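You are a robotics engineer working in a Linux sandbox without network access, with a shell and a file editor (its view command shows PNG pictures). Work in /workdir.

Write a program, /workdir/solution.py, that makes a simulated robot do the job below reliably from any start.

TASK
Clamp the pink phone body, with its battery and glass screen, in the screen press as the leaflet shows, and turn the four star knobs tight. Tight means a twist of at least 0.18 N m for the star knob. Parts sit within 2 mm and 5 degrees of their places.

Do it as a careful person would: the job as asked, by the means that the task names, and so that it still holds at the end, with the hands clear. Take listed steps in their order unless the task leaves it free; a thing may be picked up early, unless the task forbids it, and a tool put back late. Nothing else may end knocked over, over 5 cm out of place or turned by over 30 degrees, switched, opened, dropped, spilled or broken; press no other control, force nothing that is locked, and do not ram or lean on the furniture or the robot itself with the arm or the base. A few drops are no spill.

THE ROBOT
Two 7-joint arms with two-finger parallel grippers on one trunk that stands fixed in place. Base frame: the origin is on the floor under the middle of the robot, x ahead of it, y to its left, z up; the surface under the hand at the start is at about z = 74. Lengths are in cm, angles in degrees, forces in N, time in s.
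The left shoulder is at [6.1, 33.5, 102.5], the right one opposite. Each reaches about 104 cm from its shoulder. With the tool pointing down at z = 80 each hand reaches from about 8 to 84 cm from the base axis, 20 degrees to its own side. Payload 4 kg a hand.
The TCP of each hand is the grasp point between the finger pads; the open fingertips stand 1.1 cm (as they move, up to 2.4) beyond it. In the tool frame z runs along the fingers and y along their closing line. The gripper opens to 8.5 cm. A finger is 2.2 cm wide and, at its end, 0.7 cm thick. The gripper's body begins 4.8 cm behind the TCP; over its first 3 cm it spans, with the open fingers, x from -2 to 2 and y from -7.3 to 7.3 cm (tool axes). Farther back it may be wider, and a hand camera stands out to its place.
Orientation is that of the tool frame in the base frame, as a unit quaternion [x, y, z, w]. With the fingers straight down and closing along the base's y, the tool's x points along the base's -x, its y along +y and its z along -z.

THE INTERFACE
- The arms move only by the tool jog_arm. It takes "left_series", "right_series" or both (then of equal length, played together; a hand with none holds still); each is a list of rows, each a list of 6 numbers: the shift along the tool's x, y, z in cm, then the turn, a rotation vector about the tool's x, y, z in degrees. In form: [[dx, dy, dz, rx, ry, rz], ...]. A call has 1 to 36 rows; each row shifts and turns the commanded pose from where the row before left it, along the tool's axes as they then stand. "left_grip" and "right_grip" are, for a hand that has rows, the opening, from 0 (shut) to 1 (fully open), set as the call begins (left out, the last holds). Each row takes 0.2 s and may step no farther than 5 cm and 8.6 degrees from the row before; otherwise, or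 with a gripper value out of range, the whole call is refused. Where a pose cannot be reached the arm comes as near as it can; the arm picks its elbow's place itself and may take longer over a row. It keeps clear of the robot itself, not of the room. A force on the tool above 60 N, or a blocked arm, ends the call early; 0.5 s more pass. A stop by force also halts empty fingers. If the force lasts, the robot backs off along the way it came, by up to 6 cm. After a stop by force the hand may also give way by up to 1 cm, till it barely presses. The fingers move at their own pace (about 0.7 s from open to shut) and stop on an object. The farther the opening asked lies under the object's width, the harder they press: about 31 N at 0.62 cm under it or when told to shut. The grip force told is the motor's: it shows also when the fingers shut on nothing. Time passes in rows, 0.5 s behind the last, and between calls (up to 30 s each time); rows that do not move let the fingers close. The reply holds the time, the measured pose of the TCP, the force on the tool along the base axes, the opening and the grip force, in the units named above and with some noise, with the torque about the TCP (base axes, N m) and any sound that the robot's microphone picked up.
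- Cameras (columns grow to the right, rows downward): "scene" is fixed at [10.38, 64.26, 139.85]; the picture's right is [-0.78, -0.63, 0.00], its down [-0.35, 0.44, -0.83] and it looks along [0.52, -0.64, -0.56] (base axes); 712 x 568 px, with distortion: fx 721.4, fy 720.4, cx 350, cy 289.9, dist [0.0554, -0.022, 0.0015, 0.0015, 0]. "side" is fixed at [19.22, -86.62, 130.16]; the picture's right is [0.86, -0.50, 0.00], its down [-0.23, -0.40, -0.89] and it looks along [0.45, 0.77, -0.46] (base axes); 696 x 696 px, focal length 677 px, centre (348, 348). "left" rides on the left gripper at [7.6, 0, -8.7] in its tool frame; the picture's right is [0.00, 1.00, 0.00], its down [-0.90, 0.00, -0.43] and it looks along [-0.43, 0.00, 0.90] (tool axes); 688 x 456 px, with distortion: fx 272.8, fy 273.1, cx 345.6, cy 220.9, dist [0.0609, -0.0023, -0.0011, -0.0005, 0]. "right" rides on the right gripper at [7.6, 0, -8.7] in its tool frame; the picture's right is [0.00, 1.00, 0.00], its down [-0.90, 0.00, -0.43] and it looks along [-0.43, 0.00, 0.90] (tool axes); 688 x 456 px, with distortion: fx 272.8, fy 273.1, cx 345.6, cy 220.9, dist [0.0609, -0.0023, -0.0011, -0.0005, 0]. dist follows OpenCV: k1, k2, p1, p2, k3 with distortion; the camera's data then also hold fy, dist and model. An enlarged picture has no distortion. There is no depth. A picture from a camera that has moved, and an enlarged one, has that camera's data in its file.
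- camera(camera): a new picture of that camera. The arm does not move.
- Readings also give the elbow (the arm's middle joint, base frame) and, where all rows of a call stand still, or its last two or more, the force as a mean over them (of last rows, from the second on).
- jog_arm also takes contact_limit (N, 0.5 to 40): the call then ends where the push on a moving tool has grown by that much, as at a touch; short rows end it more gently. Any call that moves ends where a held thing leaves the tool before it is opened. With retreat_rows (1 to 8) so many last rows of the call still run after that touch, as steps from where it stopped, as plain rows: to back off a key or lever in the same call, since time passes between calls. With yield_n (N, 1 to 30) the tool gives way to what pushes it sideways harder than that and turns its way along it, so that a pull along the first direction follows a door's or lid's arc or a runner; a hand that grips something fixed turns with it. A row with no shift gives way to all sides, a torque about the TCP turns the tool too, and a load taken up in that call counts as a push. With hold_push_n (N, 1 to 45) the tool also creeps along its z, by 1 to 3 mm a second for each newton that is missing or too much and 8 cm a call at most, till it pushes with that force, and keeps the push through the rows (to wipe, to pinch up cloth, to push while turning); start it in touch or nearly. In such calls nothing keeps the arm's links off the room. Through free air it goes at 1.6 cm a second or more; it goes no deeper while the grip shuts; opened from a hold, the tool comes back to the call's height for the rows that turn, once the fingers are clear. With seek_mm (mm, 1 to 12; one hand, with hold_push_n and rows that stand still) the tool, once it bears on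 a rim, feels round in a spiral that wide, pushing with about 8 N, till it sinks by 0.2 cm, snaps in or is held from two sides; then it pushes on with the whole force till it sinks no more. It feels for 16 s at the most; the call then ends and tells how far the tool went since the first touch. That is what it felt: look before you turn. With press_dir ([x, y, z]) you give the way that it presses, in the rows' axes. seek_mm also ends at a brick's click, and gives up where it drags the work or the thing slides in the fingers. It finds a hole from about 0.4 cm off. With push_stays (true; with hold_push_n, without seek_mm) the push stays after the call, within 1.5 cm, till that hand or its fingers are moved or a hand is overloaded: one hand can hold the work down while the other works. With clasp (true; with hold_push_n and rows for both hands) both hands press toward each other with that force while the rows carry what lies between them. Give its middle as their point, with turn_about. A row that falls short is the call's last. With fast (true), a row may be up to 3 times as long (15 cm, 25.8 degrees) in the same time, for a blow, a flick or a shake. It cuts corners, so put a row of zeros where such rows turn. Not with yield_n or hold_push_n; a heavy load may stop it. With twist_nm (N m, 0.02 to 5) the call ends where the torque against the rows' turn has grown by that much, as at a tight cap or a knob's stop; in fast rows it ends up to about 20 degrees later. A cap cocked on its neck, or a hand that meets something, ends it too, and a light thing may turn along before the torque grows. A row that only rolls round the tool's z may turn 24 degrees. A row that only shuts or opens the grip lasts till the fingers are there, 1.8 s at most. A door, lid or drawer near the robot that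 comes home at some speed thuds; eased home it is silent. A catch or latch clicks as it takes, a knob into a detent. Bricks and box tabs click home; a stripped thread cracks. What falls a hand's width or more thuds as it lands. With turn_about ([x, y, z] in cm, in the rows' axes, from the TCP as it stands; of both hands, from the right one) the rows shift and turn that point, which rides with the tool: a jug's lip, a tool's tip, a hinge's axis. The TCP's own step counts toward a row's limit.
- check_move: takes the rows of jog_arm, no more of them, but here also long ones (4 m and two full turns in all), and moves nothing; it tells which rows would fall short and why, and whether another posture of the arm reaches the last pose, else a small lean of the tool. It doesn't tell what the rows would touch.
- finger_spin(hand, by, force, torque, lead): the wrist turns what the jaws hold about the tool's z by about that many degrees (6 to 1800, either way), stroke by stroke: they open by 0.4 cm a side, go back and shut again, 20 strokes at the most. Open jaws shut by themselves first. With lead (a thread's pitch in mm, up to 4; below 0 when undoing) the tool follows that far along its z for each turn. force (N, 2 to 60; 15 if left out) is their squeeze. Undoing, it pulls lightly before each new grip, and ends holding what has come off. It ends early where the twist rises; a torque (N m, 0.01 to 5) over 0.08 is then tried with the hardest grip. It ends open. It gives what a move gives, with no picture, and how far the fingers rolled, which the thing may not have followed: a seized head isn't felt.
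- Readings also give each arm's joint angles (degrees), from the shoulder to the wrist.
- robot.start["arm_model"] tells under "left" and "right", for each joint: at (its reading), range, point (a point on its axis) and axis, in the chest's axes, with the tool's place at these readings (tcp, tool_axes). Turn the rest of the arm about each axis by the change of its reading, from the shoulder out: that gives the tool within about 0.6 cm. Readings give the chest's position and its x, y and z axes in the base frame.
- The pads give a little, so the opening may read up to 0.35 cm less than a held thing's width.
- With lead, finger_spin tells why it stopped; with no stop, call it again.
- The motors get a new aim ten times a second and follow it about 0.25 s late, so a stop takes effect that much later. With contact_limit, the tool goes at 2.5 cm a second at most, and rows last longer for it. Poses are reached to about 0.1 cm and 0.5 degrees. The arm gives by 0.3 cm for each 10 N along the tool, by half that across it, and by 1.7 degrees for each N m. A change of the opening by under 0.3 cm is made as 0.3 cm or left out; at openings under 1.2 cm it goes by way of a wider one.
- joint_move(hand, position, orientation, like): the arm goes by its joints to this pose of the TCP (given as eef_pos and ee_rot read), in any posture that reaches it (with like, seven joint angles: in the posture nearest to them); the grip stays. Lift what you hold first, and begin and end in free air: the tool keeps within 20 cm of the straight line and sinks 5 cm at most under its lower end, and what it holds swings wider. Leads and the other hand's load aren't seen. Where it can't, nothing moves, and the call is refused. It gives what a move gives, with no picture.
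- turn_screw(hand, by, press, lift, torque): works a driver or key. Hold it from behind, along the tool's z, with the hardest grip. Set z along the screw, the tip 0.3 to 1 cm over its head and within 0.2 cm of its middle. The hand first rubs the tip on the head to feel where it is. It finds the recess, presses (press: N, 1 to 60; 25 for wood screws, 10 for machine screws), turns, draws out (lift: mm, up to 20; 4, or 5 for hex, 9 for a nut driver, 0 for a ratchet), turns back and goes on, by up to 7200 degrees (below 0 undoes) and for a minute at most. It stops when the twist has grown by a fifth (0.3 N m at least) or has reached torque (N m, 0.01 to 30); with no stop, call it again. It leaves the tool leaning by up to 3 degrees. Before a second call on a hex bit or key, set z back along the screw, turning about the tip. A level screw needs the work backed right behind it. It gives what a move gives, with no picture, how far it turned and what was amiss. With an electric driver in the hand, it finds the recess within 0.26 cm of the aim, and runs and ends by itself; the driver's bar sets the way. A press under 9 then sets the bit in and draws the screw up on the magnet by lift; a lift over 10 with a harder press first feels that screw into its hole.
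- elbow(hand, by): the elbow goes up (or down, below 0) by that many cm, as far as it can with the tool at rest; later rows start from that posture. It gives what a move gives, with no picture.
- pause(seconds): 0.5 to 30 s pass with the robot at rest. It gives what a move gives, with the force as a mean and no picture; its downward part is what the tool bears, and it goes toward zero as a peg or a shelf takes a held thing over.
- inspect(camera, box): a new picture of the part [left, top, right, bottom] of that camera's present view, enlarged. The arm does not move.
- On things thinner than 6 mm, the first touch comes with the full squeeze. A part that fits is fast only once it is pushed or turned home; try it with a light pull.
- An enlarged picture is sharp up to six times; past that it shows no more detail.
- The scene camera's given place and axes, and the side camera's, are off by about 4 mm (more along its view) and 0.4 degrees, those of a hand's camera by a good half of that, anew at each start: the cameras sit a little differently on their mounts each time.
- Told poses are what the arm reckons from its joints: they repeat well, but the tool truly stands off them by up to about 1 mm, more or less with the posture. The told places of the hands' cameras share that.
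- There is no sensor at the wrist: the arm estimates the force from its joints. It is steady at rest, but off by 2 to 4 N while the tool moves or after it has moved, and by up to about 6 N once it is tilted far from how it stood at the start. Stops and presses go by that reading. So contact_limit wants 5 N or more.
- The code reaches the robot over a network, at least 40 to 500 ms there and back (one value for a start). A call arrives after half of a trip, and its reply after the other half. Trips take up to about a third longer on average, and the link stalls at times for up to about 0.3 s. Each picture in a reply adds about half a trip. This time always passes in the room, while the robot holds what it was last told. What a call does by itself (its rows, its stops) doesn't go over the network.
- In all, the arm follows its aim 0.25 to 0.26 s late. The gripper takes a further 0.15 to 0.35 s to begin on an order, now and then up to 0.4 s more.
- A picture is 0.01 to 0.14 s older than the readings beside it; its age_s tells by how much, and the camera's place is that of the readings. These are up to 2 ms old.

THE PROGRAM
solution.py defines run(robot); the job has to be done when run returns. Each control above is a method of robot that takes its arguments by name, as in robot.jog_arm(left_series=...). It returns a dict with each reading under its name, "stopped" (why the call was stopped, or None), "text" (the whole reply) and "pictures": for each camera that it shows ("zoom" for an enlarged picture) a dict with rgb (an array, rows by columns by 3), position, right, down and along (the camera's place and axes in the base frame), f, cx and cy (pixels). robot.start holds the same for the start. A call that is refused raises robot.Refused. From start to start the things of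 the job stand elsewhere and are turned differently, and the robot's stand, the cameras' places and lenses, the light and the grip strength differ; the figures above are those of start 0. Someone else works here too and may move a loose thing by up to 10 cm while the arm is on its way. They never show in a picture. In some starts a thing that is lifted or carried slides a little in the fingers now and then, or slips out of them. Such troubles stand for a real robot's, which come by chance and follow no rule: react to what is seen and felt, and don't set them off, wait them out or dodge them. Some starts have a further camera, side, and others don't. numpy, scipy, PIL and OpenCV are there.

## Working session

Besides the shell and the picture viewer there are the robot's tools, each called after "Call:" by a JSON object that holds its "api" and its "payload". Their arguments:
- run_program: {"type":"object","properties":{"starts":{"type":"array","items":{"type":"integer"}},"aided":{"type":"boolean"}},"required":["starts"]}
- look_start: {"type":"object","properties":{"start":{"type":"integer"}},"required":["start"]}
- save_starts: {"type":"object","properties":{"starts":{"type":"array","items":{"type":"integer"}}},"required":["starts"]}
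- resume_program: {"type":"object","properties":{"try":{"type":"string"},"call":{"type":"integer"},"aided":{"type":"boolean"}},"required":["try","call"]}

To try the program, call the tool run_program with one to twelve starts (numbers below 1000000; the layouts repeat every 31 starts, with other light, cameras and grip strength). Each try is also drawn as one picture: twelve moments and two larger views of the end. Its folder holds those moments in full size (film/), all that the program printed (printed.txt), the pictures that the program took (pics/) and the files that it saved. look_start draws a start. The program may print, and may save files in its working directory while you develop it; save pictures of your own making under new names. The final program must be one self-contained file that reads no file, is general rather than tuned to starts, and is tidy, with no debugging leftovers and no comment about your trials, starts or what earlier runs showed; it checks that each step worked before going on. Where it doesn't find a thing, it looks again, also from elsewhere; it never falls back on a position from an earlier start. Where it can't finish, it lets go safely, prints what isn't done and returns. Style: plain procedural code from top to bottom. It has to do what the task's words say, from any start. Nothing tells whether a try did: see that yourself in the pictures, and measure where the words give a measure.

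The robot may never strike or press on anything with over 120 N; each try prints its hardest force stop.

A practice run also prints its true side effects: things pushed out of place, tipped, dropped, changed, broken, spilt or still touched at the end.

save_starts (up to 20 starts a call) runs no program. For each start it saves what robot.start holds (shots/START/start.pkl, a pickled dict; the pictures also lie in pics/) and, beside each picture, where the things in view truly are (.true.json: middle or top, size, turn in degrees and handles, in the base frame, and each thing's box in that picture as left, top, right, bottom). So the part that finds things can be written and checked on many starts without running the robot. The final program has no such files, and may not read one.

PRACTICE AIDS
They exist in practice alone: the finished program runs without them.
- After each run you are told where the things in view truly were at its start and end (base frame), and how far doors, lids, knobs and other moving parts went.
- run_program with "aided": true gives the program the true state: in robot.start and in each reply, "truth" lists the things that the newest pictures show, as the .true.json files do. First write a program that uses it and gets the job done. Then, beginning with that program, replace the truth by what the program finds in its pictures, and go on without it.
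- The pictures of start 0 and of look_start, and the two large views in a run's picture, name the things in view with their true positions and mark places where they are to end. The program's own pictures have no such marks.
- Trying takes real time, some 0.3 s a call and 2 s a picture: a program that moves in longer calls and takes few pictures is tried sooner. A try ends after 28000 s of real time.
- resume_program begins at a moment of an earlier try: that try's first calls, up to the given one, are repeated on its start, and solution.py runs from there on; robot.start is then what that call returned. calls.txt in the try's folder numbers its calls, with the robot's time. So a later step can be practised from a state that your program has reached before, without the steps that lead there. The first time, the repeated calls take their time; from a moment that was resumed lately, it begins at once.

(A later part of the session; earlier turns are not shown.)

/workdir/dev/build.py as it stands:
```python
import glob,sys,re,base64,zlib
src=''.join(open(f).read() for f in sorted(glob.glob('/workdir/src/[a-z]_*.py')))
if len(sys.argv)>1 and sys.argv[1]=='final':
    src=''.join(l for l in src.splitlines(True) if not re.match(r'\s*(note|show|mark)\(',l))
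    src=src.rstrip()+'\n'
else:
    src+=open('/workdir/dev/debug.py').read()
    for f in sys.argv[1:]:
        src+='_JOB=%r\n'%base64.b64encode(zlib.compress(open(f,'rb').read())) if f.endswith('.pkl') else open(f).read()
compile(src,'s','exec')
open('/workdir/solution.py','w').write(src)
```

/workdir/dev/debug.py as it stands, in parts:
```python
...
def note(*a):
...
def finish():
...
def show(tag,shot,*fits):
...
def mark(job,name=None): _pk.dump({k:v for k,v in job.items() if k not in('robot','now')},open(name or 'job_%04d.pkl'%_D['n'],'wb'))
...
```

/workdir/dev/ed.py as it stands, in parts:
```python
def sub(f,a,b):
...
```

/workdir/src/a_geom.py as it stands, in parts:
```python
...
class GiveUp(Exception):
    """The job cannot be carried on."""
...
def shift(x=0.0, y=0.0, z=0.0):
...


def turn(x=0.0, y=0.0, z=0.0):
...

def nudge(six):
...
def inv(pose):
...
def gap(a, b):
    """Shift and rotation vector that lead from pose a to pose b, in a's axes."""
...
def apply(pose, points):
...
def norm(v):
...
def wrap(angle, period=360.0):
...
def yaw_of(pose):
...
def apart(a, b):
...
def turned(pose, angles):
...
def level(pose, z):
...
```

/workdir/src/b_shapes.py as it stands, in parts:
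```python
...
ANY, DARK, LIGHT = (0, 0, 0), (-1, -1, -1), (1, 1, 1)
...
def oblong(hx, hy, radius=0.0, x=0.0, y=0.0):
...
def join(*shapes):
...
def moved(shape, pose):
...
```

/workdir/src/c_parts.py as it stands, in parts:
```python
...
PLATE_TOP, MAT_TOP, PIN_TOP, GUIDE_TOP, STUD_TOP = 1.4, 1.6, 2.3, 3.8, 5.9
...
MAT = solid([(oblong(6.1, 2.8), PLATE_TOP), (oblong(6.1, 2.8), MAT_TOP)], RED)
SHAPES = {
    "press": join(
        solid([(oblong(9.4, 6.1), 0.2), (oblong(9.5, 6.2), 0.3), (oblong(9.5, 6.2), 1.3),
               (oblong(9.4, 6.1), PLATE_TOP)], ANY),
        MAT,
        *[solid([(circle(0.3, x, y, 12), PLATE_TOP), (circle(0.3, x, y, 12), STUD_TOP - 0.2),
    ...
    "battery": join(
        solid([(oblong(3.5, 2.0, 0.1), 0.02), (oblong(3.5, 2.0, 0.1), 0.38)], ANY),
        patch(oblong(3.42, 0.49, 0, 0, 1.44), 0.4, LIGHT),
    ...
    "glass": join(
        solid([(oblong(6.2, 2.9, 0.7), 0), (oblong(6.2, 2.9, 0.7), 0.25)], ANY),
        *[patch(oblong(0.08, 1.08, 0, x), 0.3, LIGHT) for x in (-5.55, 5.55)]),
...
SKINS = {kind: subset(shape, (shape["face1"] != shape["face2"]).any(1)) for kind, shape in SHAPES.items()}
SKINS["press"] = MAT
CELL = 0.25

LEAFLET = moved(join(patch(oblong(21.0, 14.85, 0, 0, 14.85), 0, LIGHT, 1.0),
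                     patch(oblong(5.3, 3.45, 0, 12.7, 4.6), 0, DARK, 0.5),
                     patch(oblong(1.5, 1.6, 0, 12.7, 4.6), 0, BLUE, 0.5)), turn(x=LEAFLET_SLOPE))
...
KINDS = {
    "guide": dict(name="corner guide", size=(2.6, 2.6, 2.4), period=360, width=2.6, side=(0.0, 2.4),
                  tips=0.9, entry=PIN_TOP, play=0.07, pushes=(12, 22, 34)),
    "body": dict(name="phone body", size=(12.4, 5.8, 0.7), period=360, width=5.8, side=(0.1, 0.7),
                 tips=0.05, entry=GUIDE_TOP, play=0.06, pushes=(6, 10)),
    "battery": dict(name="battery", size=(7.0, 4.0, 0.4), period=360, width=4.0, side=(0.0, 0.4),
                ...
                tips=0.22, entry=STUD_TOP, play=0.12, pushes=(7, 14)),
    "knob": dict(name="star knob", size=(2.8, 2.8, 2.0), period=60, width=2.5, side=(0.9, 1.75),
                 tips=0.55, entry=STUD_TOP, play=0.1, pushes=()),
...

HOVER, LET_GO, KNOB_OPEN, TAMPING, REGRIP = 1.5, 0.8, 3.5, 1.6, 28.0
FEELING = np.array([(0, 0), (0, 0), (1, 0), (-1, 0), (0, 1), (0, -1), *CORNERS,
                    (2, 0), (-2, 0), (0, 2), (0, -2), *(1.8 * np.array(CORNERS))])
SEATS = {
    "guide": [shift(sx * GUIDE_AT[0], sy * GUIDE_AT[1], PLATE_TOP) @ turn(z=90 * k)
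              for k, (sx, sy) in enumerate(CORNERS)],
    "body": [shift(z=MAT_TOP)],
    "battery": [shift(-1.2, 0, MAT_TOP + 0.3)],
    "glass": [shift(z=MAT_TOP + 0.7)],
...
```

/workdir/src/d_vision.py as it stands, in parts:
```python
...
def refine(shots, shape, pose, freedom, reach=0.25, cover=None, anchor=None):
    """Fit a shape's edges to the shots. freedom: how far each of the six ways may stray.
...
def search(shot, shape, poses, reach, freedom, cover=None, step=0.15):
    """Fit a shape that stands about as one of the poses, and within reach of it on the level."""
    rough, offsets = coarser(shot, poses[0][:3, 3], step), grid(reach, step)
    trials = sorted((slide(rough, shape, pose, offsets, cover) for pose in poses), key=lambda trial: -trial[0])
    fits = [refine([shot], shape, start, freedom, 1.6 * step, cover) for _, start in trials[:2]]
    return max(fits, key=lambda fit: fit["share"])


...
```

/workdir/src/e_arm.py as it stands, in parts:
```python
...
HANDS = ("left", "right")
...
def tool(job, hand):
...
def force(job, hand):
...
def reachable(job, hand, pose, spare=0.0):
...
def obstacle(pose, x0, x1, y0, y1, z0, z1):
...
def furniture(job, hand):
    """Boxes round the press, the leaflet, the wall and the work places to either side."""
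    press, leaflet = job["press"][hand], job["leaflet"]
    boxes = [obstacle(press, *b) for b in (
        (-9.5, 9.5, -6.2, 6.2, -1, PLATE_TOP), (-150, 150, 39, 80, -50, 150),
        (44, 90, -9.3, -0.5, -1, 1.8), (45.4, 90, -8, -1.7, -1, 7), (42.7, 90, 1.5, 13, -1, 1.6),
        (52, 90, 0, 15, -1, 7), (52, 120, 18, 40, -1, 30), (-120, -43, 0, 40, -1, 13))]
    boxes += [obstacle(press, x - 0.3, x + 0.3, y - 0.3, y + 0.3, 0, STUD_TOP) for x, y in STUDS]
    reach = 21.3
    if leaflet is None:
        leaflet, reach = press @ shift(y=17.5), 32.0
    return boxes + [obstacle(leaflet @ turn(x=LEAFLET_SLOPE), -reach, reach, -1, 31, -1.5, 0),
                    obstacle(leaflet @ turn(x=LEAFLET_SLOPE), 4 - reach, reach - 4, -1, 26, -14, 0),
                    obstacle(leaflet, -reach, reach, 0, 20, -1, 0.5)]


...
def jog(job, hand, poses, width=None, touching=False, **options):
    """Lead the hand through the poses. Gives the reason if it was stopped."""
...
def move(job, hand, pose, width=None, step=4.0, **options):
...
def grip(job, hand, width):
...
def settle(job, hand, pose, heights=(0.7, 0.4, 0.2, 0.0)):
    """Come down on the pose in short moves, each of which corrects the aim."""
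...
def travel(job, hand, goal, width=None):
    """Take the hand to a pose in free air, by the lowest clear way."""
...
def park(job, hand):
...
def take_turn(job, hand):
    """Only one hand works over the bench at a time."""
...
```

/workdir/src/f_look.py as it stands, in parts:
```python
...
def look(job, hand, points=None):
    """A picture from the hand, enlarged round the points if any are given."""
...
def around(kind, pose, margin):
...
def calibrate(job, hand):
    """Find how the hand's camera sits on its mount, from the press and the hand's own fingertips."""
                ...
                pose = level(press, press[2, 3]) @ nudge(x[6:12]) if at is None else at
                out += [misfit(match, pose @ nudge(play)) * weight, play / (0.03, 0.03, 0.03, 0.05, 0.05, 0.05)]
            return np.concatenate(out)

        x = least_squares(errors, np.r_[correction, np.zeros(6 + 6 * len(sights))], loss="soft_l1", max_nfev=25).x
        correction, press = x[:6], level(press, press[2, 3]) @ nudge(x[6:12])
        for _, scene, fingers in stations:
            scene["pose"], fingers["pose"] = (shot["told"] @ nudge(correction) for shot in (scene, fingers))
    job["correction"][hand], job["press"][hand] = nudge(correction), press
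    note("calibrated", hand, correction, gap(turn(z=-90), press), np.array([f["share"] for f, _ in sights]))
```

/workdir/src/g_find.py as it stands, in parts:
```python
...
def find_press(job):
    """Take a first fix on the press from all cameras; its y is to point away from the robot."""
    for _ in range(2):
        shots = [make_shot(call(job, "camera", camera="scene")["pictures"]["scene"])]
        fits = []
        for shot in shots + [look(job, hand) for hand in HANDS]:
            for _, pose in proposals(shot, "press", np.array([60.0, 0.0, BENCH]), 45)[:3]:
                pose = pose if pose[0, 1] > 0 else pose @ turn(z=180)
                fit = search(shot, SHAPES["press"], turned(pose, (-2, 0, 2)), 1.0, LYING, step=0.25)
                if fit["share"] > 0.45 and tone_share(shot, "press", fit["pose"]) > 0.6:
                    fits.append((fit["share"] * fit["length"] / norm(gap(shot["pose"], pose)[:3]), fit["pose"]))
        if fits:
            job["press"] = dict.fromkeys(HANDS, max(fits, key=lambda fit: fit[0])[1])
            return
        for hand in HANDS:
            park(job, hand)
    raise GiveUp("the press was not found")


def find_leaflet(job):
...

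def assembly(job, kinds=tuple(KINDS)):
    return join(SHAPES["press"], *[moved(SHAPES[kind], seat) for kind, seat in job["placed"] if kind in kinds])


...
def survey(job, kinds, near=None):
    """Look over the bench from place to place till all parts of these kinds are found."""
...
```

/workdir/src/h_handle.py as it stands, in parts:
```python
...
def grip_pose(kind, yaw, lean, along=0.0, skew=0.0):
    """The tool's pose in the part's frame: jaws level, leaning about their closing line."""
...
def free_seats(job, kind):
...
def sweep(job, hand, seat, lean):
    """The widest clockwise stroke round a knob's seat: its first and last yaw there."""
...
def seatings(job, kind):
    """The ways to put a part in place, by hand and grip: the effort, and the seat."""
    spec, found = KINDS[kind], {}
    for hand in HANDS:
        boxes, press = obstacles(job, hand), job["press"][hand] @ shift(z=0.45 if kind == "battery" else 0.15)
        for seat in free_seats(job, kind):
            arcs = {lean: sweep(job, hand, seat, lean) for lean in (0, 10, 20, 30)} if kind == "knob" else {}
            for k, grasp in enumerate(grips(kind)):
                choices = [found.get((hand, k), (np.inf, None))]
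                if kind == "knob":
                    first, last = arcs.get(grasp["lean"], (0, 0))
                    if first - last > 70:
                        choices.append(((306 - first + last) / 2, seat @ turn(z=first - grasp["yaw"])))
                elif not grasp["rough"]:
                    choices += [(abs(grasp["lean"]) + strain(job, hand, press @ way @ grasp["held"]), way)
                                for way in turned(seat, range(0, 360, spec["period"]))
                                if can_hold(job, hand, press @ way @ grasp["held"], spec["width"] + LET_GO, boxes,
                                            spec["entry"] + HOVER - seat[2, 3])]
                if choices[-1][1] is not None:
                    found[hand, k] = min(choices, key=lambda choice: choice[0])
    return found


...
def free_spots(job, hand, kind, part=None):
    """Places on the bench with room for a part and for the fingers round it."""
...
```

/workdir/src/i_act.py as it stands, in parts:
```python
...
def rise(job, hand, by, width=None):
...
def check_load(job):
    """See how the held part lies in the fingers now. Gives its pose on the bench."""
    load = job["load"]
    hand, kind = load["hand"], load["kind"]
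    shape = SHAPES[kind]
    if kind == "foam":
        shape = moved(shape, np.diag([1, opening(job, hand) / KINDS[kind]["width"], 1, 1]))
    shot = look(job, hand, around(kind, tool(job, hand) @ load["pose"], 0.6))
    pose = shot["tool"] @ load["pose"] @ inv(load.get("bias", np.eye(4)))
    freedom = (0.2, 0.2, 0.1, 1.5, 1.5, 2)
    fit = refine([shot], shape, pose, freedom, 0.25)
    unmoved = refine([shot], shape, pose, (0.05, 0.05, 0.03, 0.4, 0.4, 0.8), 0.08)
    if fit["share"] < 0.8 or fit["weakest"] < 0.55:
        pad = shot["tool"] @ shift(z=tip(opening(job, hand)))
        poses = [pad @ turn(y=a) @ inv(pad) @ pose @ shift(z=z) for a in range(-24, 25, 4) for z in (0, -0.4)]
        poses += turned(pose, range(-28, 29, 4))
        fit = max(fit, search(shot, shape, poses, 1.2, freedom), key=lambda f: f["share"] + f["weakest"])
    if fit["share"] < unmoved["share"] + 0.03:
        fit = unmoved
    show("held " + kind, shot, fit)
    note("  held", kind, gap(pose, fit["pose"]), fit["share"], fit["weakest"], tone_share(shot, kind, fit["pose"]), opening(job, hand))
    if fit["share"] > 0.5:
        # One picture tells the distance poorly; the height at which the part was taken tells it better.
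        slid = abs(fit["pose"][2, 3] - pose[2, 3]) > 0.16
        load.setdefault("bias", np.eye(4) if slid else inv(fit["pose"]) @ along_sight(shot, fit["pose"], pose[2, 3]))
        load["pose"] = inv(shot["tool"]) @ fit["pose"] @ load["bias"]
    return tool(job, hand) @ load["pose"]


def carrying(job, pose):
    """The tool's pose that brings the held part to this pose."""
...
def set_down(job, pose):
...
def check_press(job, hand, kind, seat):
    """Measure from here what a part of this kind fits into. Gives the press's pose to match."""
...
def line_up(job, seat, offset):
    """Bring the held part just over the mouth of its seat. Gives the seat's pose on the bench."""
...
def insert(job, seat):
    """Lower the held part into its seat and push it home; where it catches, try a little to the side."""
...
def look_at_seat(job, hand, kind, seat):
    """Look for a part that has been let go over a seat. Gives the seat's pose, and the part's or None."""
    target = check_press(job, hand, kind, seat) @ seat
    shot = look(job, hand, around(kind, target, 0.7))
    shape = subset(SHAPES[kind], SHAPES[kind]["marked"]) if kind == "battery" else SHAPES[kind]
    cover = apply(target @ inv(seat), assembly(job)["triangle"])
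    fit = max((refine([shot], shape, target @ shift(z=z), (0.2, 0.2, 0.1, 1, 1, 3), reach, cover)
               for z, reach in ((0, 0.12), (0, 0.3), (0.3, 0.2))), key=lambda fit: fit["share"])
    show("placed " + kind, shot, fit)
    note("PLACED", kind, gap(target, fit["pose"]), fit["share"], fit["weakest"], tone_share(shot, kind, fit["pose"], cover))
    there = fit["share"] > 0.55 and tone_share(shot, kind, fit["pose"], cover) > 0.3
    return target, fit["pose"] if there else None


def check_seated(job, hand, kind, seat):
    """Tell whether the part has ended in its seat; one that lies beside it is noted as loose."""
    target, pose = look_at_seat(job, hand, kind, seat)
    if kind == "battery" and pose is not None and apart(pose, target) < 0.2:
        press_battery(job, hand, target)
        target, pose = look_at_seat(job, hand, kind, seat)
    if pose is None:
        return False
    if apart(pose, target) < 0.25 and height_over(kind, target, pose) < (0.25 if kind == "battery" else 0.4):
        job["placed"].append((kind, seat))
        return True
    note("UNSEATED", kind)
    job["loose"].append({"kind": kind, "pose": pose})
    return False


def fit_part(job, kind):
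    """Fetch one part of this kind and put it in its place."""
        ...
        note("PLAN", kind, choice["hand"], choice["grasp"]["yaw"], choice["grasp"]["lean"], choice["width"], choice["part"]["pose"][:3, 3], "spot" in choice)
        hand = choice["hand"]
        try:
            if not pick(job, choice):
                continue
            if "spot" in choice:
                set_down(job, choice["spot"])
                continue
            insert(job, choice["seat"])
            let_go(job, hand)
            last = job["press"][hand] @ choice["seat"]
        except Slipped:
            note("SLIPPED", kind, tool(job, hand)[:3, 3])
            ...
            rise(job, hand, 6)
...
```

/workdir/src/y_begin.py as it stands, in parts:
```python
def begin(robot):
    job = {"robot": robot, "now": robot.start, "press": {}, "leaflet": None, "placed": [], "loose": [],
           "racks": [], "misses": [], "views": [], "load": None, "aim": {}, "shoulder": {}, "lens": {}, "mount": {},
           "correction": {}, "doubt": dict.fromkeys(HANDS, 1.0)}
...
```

View /workdir/runs/016_start10/film.png

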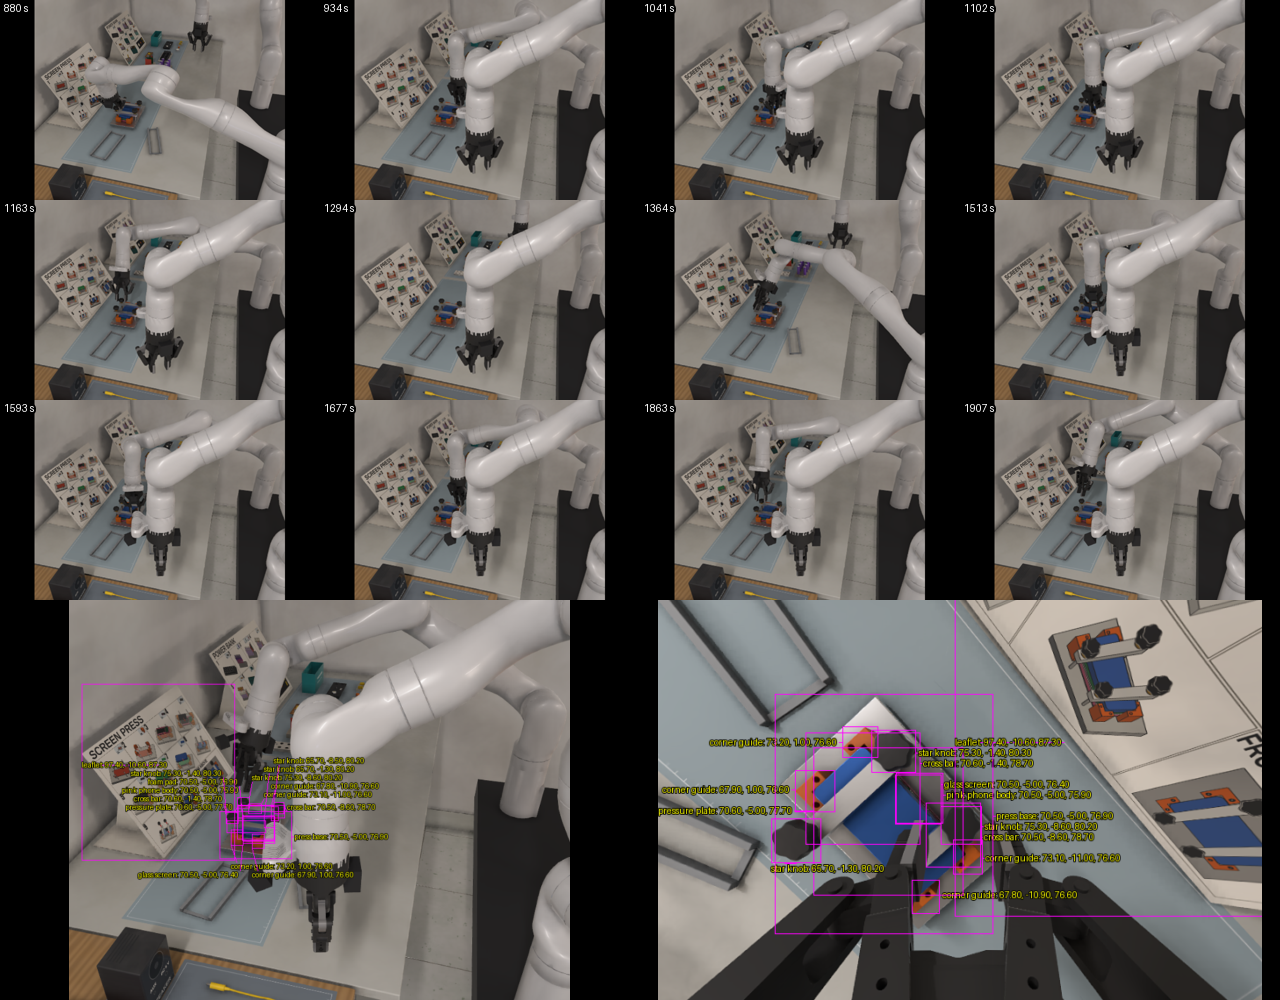

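```bash
cd /workdir && python - <<'EOF'
import sys;sys.path.insert(0,'dev')
from ed import *
sub('c_parts.py','(oblong(3.5, 2.0, 0.1), 0.38)], ANY)','(oblong(3.5, 2.0, 0.1), 0.38)], DARK)')
sub('c_parts.py','(oblong(6.2, 2.9, 0.7), 0.25)], ANY)','(oblong(6.2, 2.9, 0.7), 0.25)], DARK)')
sub('c_parts.py','period=60, width=2.5','period=60, width=2.8')
sub('c_parts.py','= 1.5, 0.8, 3.5, 1.6, 28.0','= 1.5, 0.8, 3.6, 1.6, 28.0')
sub('c_parts.py','''SKINS["press"] = MAT
''','''SKINS["press"] = MAT
# Over the dark inside of the phone, the battery and the glass can be lighter than their ground.
OVER_PRESS = dict(SHAPES, **{kind: dict(SHAPES[kind], hue=SHAPES[kind]["hue"] * SHAPES[kind]["marked"][:, None])
                             for kind in ("battery", "glass")})
''')
sub('i_act.py','''    shape = SHAPES[kind]
    if kind == "foam":''','''    shape = OVER_PRESS[kind]
    if kind == "foam":''')
sub('i_act.py','if kind == "battery" else SHAPES[kind]','if kind == "battery" else OVER_PRESS[kind]')
sub('d_vision.py','''    fits = [refine([shot], shape, start, freedom, 1.6 * step, cover) for _, start in trials[:2]]''','''    fits = [refine([shot], shape, start, freedom, wide * step, cover) for _, start in trials[:2] for wide in (1.6, 0.7)]''')
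sub('g_find.py','''key=lambda fit: fit["share"])
    show("sight''','''key=lambda fit: fit["share"] + fit["weakest"] / 2)
    show("sight''')
# press that has moved
sub('e_arm.py','''    boxes = [obstacle(press, *b) for b in (
        (-9.5, 9.5, -6.2, 6.2, -1, PLATE_TOP), (-150, 150, 39, 80, -50, 150),
        (44, 90, -9.3, -0.5, -1, 1.8), (45.4, 90, -8, -1.7, -1, 7), (42.7, 90, 1.5, 13, -1, 1.6),
        (52, 90, 0, 15, -1, 7), (52, 120, 18, 40, -1, 30), (-120, -43, 0, 40, -1, 13))]
''','''    boxes = [obstacle(job["site"], *b) for b in (
        (-150, 150, 39, 80, -50, 150), (44, 90, -9.3, -0.5, -1, 1.8), (45.4, 90, -8, -1.7, -1, 7),
        (42.7, 90, 1.5, 13, -1, 1.6), (52, 90, 0, 15, -1, 7), (52, 120, 18, 40, -1, 30), (-120, -43, 0, 40, -1, 13))]
    boxes.append(obstacle(press, -9.5, 9.5, -6.2, 6.2, -1, PLATE_TOP))
''')
sub('e_arm.py','leaflet, reach = press @ shift(y=17.5), 32.0','leaflet, reach = job["site"] @ shift(y=17.5), 32.0')
sub('g_find.py','''            job["press"] = dict.fromkeys(HANDS, max(fits, key=lambda fit: fit[0])[1])
''','''            job["site"] = max(fits, key=lambda fit: fit[0])[1]
            job["press"] = dict.fromkeys(HANDS, job["site"])
''')
sub('f_look.py','''    job["correction"][hand], job["press"][hand] = nudge(correction), press
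''','''    job["correction"][hand], job["press"][hand], job["site"] = nudge(correction), press, level(press, press[2, 3])
''')
sub('i_act.py','''               for z, reach in ((0, 0.12), (0, 0.3), (0.3, 0.2))), key=lambda fit: fit["share"])''','''               for z, reach in ((0, 0.12), (0, 0.3), (0.4, 0.2))
               for start in turned(target, range(0, 60, 10) if kind == "knob" else [0])), key=lambda fit: fit["share"])''')
sub('i_act.py','refine([shot], shape, target @ shift(z=z), (0.2','refine([shot], shape, start @ shift(z=z), (0.2')
sub('i_act.py','''    cover = apply(target @ inv(seat), assembly(job)["triangle"])
''','''    cover = apply(target @ inv(seat), assembly(job, but=seat)["triangle"])
''')
sub('g_find.py','''def assembly(job, kinds=tuple(KINDS)):
    return join(SHAPES["press"], *[moved(SHAPES[kind], seat) for kind, seat in job["placed"] if kind in kinds])''','''def assembly(job, kinds=tuple(KINDS), but=None):
    return join(SHAPES["press"], *[moved(SHAPES[kind], seat) for kind, seat in job["placed"]
                                   if kind in kinds and seat is not but])''')
sub('i_act.py','< (0.25 if kind == "battery" else 0.4):','< {"battery": 0.25, "knob": 0.9}.get(kind, 0.4):')
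sub('i_act.py','''            insert(job, choice["seat"])
''','''            if kind == "knob":
                start_knob(job, choice["seat"], choice["grasp"]["lean"])
            else:
                insert(job, choice["seat"])
''')
sub('y_begin.py','"misses": [], ','"misses": [], "turned": {}, ')
EOF
cat > src/k_knobs.py <<'EOF'
# ---------------------------------------------------------------- the star knobs

PITCH, FIRST_THREAD, TIGHT, GIVE, PULL_UP = 0.1, 0.58, 0.18, 1.7, 45.0


def stud_of(seat):
    return tuple(seat[:2, 3].round(1))


def swing(job, hand, axis, degrees, sink=0.0):
    """Turn the hand clockwise round an upright axis, sinking by that much on the way."""
    grasp = inv(axis) @ job["aim"][hand]
    rolling = norm(grasp[:2, 2:]).max() < 1e-6
    count = int(np.ceil(abs(degrees) / (20 if rolling else 8)))
    poses = [axis @ shift(z=-sink * t) @ turn(z=-degrees * t) @ grasp for t in np.arange(1, count + 1) / count]
    return jog(job, hand, poses, touching=True, twist_nm=0.9)


def start_knob(job, seat, lean):
    """Set the held knob on its stud and turn it, till the thread holds against a light pull."""
    hand = job["load"]["hand"]
    first, last = sweep(job, hand, seat, lean)
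    for offset in KINDS["knob"]["play"] * FEELING:
        target = line_up(job, seat, offset)
        move(job, hand, carrying(job, target @ shift(z=FIRST_THREAD - 0.25)), step=0.1, touching=True)
        swing(job, hand, target, first - last, PITCH * (first - last) / 360)
        low = shift(z=tool(job, hand)[2, 3] - job["aim"][hand][2, 3]) @ job["aim"][hand]
        move(job, hand, shift(z=0.35) @ low, step=0.15, touching=True)
        note("  pulled", gap(target, tool(job, hand) @ job["load"]["pose"])[:3], tool(job, hand)[2, 3] - low[2, 3], force(job, hand))
        if tool(job, hand)[2, 3] - low[2, 3] < 0.17:
            move(job, hand, low, touching=True)
            job["turned"][stud_of(seat)] = first - last
            return
        note("RETRY knob")
        rise(job, hand, 1.2)
    raise GiveUp("a star knob does not catch its thread")


def reach_knob(job, seat):
    """Bring an open hand round a knob, ready for a stroke. Gives the hand, the knob's axis and the stroke."""
    arcs = {(hand, lean): sweep(job, hand, seat, lean) for hand in HANDS for lean in (0, 10, 20, 30)}
    hand, lean = max(arcs, key=lambda way: arcs[way][0] - arcs[way][1] - 3 * way[1]
                     - apart(job["aim"][way[0]], job["press"][way[0]]))
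    first, last = arcs[hand, lean]
    grasp = turn(z=first) @ shift(z=0.1) @ grip_pose("knob", 0, lean)
    take_turn(job, hand)
    travel(job, hand, job["press"][hand] @ shift(*seat[:3, 3]) @ shift(z=3.5) @ grasp, KNOB_OPEN)
    axis = check_press(job, hand, "knob", seat) @ shift(*seat[:3, 3])
    settle(job, hand, shift(z=2.3) @ axis @ grasp, (0.6, 0.3, 0))
    if move(job, hand, axis @ grasp, step=0.4, contact_limit=10):
        rise(job, hand, 4)
        raise GiveUp("the fingers do not get round a star knob")
    return hand, axis, first - last


def run_down(job, seat, height):
    """Spin a knob down its stud till it stands that high over its bar."""
    hand, axis, stroke = reach_knob(job, seat)
    left = 360 * (FIRST_THREAD - height) / PITCH - job["turned"].get(stud_of(seat), 0.0)
    job["turned"][stud_of(seat)] = 360 * (FIRST_THREAD - height) / PITCH
    count = int(np.ceil(left / stroke))
    for k in range(count):
        grip(job, hand, KINDS["knob"]["width"] - 0.6)
        stopped = swing(job, hand, axis, left / count, 0.12)
        grip(job, hand, KNOB_OPEN)
        if stopped:
            note("STOPPED run down")
            rise(job, hand, 4)
            hand, axis, _ = reach_knob(job, seat)
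        elif k < count - 1:
            swing(job, hand, axis, -left / count, -0.12)
    rise(job, hand, 4)


def knob_angle(job, hand, axis):
    shot = look(job, hand, around("knob", axis, 0.6))
    fit = search(shot, SHAPES["knob"], turned(axis, range(0, 60, 6)), 0.3, (0.2, 0.2, 0.2, 0.3, 0.3, 5), step=0.1)
    show("knob", shot, fit)
    note("  knob", gap(axis, fit["pose"]), fit["share"])
    return yaw_of(fit["pose"])


def feel_twist(job, hand, axis, degrees):
    """Swing in short steps. Gives the mean twist against the hand, from its torque and from its lag."""
    twists = []
    for _ in range(5):
        swing(job, hand, axis, degrees / 5)
        lever = (tool(job, hand)[:3, 3] - axis[:3, 3]) / 100
        twists += [job["now"][hand + "_ft_torque"][2] + np.cross(lever, force(job, hand))[2],
                   gap(axis, tool(job, hand) @ inv(job["aim"][hand]) @ axis)[5] / GIVE]
    note("  twists", np.array(twists[::2]), np.array(twists[1::2]))
    return float(np.mean(twists))


def pull_up(job, seat, strokes):
    """Turn a knob with the hardest grip till the fingers slide round it. Gives its turn and the last twist."""
    hand, axis, _ = reach_knob(job, seat)
    total = 0.0
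    for _ in range(strokes):
        before = knob_angle(job, hand, axis)
        grip(job, hand, 0.0)
        twist = feel_twist(job, hand, axis, PULL_UP)
        squeeze = job["now"][hand + "_finger_force"]
        grip(job, hand, KNOB_OPEN)
        twist -= feel_twist(job, hand, axis, -PULL_UP)
        followed = wrap(before - knob_angle(job, hand, axis) - PULL_UP / 2, 60) + PULL_UP / 2
        total += followed
        note("  pulled up", seat[:2, 3], followed, twist, squeeze)
        if followed < PULL_UP / 3:
            break
    rise(job, hand, 4)
    return total, twist


def tighten(job):
    """Bring the knobs down evenly, so that the bars stay level, and pull them up crosswise till none yields."""
    seats = [seat for place in SEATS["knob"] for kind, seat in job["placed"]
             if kind == "knob" and apart(seat, place) < 1]
    for height in (0.17, 0.015):
        for seat in seats:
            run_down(job, seat, height)
    for strokes in (1, 1, 2, 2, 3, 4, 6, 6):
        mark(job)
        turns, twists = np.array([pull_up(job, seat, strokes) for seat in seats]).T
        note("ROUND", turns.round(), twists)
        if turns.max() < PULL_UP / 3 and twists.min() >= TIGHT:
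            return
    raise GiveUp("a twist of %.2f N m was not felt on every star knob" % TIGHT)


EOF
cat > src/z_run.py <<'EOF'
def clear_hands(job):
    """Put down what is still held, and take both hands away."""
    try:
        if job["load"]:
            hand, kind = job["load"]["hand"], job["load"]["kind"]
            rise(job, hand, 5)
            held = tool(job, hand) @ job["load"]["pose"]
            poses = [shift(*spot) @ turn(z=yaw_of(held)) for spot in free_spots(job, hand, kind)]
            set_down(job, min(poses, key=lambda pose: apart(pose, held)
                              + 99 * (not reachable(job, hand, carrying(job, pose)))))
    except Slipped:
        job["load"] = None
    for hand in HANDS:
        park(job, hand)


def run(robot):
    job = begin(robot)
    try:
        find_press(job)
        for hand in HANDS:
            calibrate(job, hand)
        find_leaflet(job)
        survey(job, KINDS)
        for kind in KINDS:
            while free_seats(job, kind):
                fit_part(job, kind)
        tighten(job)
        print("Done: the phone is clamped and the four star knobs are tight.")
    except (GiveUp, robot.Refused) as reason:
        left = [KINDS[kind]["name"] for kind in KINDS if free_seats(job, kind)]
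        print("Not finished: %s. Still to do: %s." % (reason, ", ".join(left + ["tightening the star knobs"])))
    mark(job, "job.pkl")
    clear_hands(job)
    note("END")
EOF
cat >> dev/debug.py <<'EOF'
_run=run
def run(robot):
    _run(robot);finish()
EOF
python dev/build.py; python dev/p4.py '[10,2]'
```

```text
Traceback (most recent call last):
  File "/workdir/dev/p4.py", line 15, in <module>
    seated=seatings(job,kind)
  File "/workdir/src/h_handle.py", line 66, in seatings
    boxes, press = obstacles(job, hand), job["press"][hand] @ shift(z=0.45 if kind == "battery" else 0.15)
                   ~~~~~~~~~^^^^^^^^^^^
  File "/workdir/src/e_arm.py", line 126, in obstacles
    boxes = furniture(job, hand) + job["racks"]
            ~~~~~~~~~^^^^^^^^^^^
  File "/workdir/src/e_arm.py", line 112, in furniture
    boxes = [obstacle(job["site"], *b) for b in (
                      ~~~^^^^^^^^
KeyError: 'site'
```

Call:
{"api": "run_program", "payload": {"starts": [2,3,4,6]}}

```text
start 2: the program ran to its end; ended at 1277 s after 764 calls; force stops 0; side effects: none; picture: runs/017_start2/film.png
truly, at the start (base frame, cm): corner guide middle [45.1, 15.2, 75.2], turned -165.0 degrees; corner guide middle [53.7, 17.0, 75.2], turned -45.0 degrees; corner guide middle [75.6, 18.4, 75.2], turned 59.0 degrees; corner guide middle [51.0, -9.8, 75.2], turned -170.0 degrees; pink phone body middle [51.1, 37.1, 75.3], turned 36.0 degrees; slim battery middle [56.4, 29.8, 75.2], turned 36.0 degrees; glass screen middle [69.1, 35.1, 75.1], turned -1.0 degrees; foam pad middle [69.0, 26.1, 75.3], turned -1.0 degrees; pressure plate middle [57.6, -23.0, 74.5], turned 52.0 degrees; cross bar middle [62.0, -6.2, 74.5], turned -92.0 degrees; cross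 bar middle [94.3, -19.0, 74.5], turned 49.0 degrees; star knob middle [44.9, -4.0, 75.0], turned -175.0 degrees; star knob middle [77.4, -1.0, 75.0], turned 52.0 degrees; star knob middle [67.6, -20.6, 75.0], turned -123.0 degrees; star knob middle [83.6, -32.4, 75.0], turned -151.0 degrees; parts rest middle [53.8, 33.5, 74.5], turned -54.0 degrees
truly, at the end (base frame, cm): corner guide middle [68.2, 4.0, 76.6], turned -90.0 degrees; corner guide middle [68.2, 16.0, 76.6], turned 0.0 degrees; corner guide middle [62.8, 16.0, 76.6], turned 89.0 degrees; corner guide middle [62.8, 4.0, 76.6], turned 180.0 degrees; pink phone body middle [65.6, 9.9, 75.9], turned -90.0 degrees; slim battery middle [65.6, 11.1, 76.0], turned -90.0 degrees; glass screen middle [65.4, 9.9, 76.4], turned -90.0 degrees; foam pad middle [65.4, 9.9, 76.8], turned -90.0 degrees; pressure plate middle [65.5, 10.0, 77.7], turned 90.0 degrees; cross bar middle [65.6, 13.6, 78.7], turned -90.0 degrees; cross bar middle [65.6, 6.4, 78.7], turned 90.0 degrees; star knob middle [60.7, 6.4, 80.7], turned 33.0 degrees; star knob middle [77.4, -1.0, 75.0], turned 52.0 degrees; star knob middle [61.5, -3.6, 75.2], turned 139.0 degrees; star knob middle [83.6, -32.4, 75.0], turned -151.0 degrees; purple cell middle [57.4, -44.5, 77.6], turned -90.0 degrees
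Not finished: a star knob does not catch its thread. Still to do: star knob, tightening the star knobs.
[265 341s] SLIPPED foam [69.04 26.21 79.04]; [764 1277s] END cpu 61 real 1611

start 3: the program ran to its end; ended at 1452 s after 858 calls; force stops 0; side effects: none; picture: runs/017_start3/film.png
truly, at the start (base frame, cm): corner guide middle [53.0, -3.2, 75.2], turned -74.0 degrees; corner guide middle [78.0, -31.5, 75.2], turned -11.0 degrees; corner guide middle [78.8, -9.2, 75.2], turned -153.0 degrees; corner guide middle [66.7, -14.0, 75.2], turned 49.0 degrees; pink phone body middle [59.0, 28.1, 75.3], turned 13.0 degrees; slim battery middle [61.1, 19.4, 75.2], turned 13.0 degrees; glass screen middle [75.0, 24.8, 75.1], turned 0.0 degrees; foam pad middle [75.0, 15.8, 75.3], turned 0.0 degrees; pressure plate middle [45.3, -32.4, 74.5], turned 166.0 degrees; cross bar middle [53.7, -18.9, 74.5], turned 14.0 degrees; cross bar middle [71.4, -25.1, 74.5], turned -88.0 degrees; star knob middle [70.5, -33.9, 75.0], turned 72.0 degrees; star knob middle [57.4, -31.9, 75.0], turned -146.0 degrees; star knob middle [74.6, -18.5, 75.0], turned 12.0 degrees; star knob middle [87.6, -26.8, 75.0], turned 139.0 degrees; purple cell middle [57.4, -46.5, 77.6], turned -90.0 degrees
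truly, at the end (base frame, cm): corner guide middle [68.1, -5.9, 76.6], turned -91.0 degrees; corner guide middle [62.7, -5.9, 76.6], turned 179.0 degrees; corner guide middle [68.2, 6.0, 76.6], turned -1.0 degrees; corner guide middle [62.9, 6.1, 76.6], turned 89.0 degrees; pink phone body middle [65.5, 0.0, 75.9], turned -91.0 degrees; slim battery middle [65.6, 1.1, 76.0], turned -91.0 degrees; glass screen middle [65.5, 0.0, 76.4], turned -91.0 degrees; foam pad middle [65.5, 0.0, 76.8], turned -91.0 degrees; pressure plate middle [65.4, 0.1, 77.7], turned -91.0 degrees; cross bar middle [65.5, 3.7, 78.7], turned 89.0 degrees; cross bar middle [65.5, -3.6, 78.7], turned -90.0 degrees; star knob middle [54.1, -10.2, 75.2], turned -100.0 degrees; star knob middle [58.1, 0.2, 75.7], turned -12.0 degrees; star knob middle [74.6, -18.5, 75.0], turned 12.0 degrees; star knob middle [87.6, -26.8, 75.0], turned 139.0 degrees; yellow lead middle [45.8, 49.0, 74.2]
Not finished: it found no way there; nothing moved. Still to do: star knob, tightening the star knobs.
[857 1452s] END cpu 63 real 1882

start 4: the program ran to its end; ended at 353 s after 250 calls; force stops 0; side effects: none; picture: runs/017_start4/film.png
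truly, at the start (base frame, cm): corner guide middle [47.9, 8.3, 75.2], turned 40.0 degrees; corner guide middle [91.8, -26.5, 75.2], turned -134.0 degrees; corner guide middle [52.1, -12.6, 75.2], turned -29.0 degrees; corner guide middle [61.9, -10.5, 75.2], turned 67.0 degrees; pink phone body middle [51.6, 33.0, 75.3], turned 13.0 degrees; slim battery middle [53.6, 24.2, 75.2], turned 13.0 degrees; glass screen middle [68.1, 37.6, 75.1], turned 11.0 degrees; foam pad middle [69.9, 28.8, 75.3], turned 11.0 degrees; pressure plate middle [52.6, -19.9, 74.5], turned 171.0 degrees; cross bar middle [47.0, -1.5, 74.5], turned 118.0 degrees; cross bar middle [78.3, 10.9, 74.5], turned -25.0 degrees; star knob middle [78.3, 0.9, 75.0], turned 94.0 degrees; star knob middle [73.1, -13.2, 75.0], turned 23.0 degrees; star knob middle [70.1, -22.8, 75.0], turned 114.0 degrees; star knob middle [79.9, -5.8, 75.0], turned -131.0 degrees; parts rest middle [52.6, 28.6, 74.5], turned -77.0 degrees
truly, at the end (base frame, cm): corner guide middle [68.2, -1.0, 76.6], turned -90.0 degrees; corner guide middle [62.9, -1.0, 76.6], turned 180.0 degrees; corner guide middle [68.2, 10.9, 76.6], turned 0.0 degrees; corner guide middle [62.9, 10.9, 76.6], turned 90.0 degrees; pink phone body middle [65.5, 5.0, 75.9], turned -90.0 degrees; slim battery middle [65.5, 6.2, 76.1], turned -90.0 degrees; glass screen middle [68.1, 37.6, 75.1], turned 11.0 degrees; foam pad middle [69.9, 28.8, 75.3], turned 11.0 degrees; pressure plate middle [52.6, -19.9, 74.5], turned 171.0 degrees; cross bar middle [47.0, -1.5, 74.5], turned 118.0 degrees; cross bar middle [78.3, 10.9, 74.5], turned -25.0 degrees; star knob middle [78.3, 0.9, 75.0], turned 94.0 degrees; star knob middle [73.1, -13.2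, 75.0], turned 23.0 degrees; star knob middle [70.1, -22.8, 75.0], turned 114.0 degrees; star knob middle [79.9, -5.8, 75.0], turned -131.0 degrees; purple cell middle [57.4, -45.5, 77.6], turned -90.0 degrees
Not finished: the glass screen could not be fetched. Still to do: glass screen, foam pad, pressure plate, cross bar, star knob, tightening the star knobs.
[250 353s] END cpu 26 real 499

start 6: the program ran to its end; ended at 455 s after 345 calls; force stops 0; side effects: none; picture: runs/017_start6/film.png
truly, at the start (base frame, cm): corner guide middle [49.0, 11.0, 75.2], turned -125.0 degrees; corner guide middle [57.2, -5.5, 75.2], turned 114.0 degrees; corner guide middle [52.2, 1.0, 75.2], turned 57.0 degrees; corner guide middle [46.5, 5.0, 75.2], turned 93.0 degrees; pink phone body middle [48.8, 43.0, 75.3], turned 12.0 degrees; slim battery middle [50.8, 34.2, 75.2], turned 12.0 degrees; glass screen middle [71.2, 41.1, 75.1], turned -4.0 degrees; foam pad middle [70.6, 32.1, 75.3], turned -4.0 degrees; pressure plate middle [52.3, -20.3, 74.5], turned 25.0 degrees; cross bar middle [73.5, 20.9, 74.5], turned 142.0 degrees; cross bar middle [81.7, -15.4, 74.5], turned -156.0 degrees; star knob middle [67.5, -11.4, 75.0], turned -52.0 degrees; star knob middle [65.2, -16.5, 75.0], turned 180.0 degrees; star knob middle [72.1, 8.8, 75.0], turned 175.0 degrees; star knob middle [71.9, -1.7, 75.0], turned -131.0 degrees; parts rest middle [49.8, 38.6, 74.5], turned -78.0 degrees
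truly, at the end (base frame, cm): corner guide middle [63.2, 9.0, 76.6], turned -90.0 degrees; corner guide middle [57.8, 9.0, 76.6], turned 180.0 degrees; corner guide middle [57.8, 20.9, 76.6], turned 90.0 degrees; corner guide middle [63.2, 20.9, 76.6], turned 0.0 degrees; pink phone body middle [60.5, 15.0, 75.9], turned -90.0 degrees; slim battery middle [60.6, 16.1, 76.1], turned -90.0 degrees; glass screen middle [60.5, 15.0, 76.4], turned -90.0 degrees; foam pad middle [60.5, 14.9, 76.8], turned -90.0 degrees; pressure plate middle [60.6, 14.9, 77.7], turned -90.0 degrees; cross bar middle [60.6, 18.5, 78.7], turned 90.0 degrees; cross bar middle [81.7, -15.4, 74.5], turned -156.0 degrees; star knob middle [67.5, -11.4, 75.0], turned -52.0 degrees; star knob middle [65.2, -16.5, 75.0], turned 180.0 degrees; star knob middle [72.1, 8.8, 75.0], turned 175.0 degrees; star knob middle [71.9, -1.7, 75.0], turned -131.0 degrees; purple cell middle [52.4, -43.5, 77.6], turned -90.0 degrees
Not finished: the cross bar could not be fetched. Still to do: cross bar, star knob, tightening the star knobs.
[285 367s] SLIPPED plate [56.14 -3.26 85.2 ]; [345 455s] END cpu 36 real 645
```

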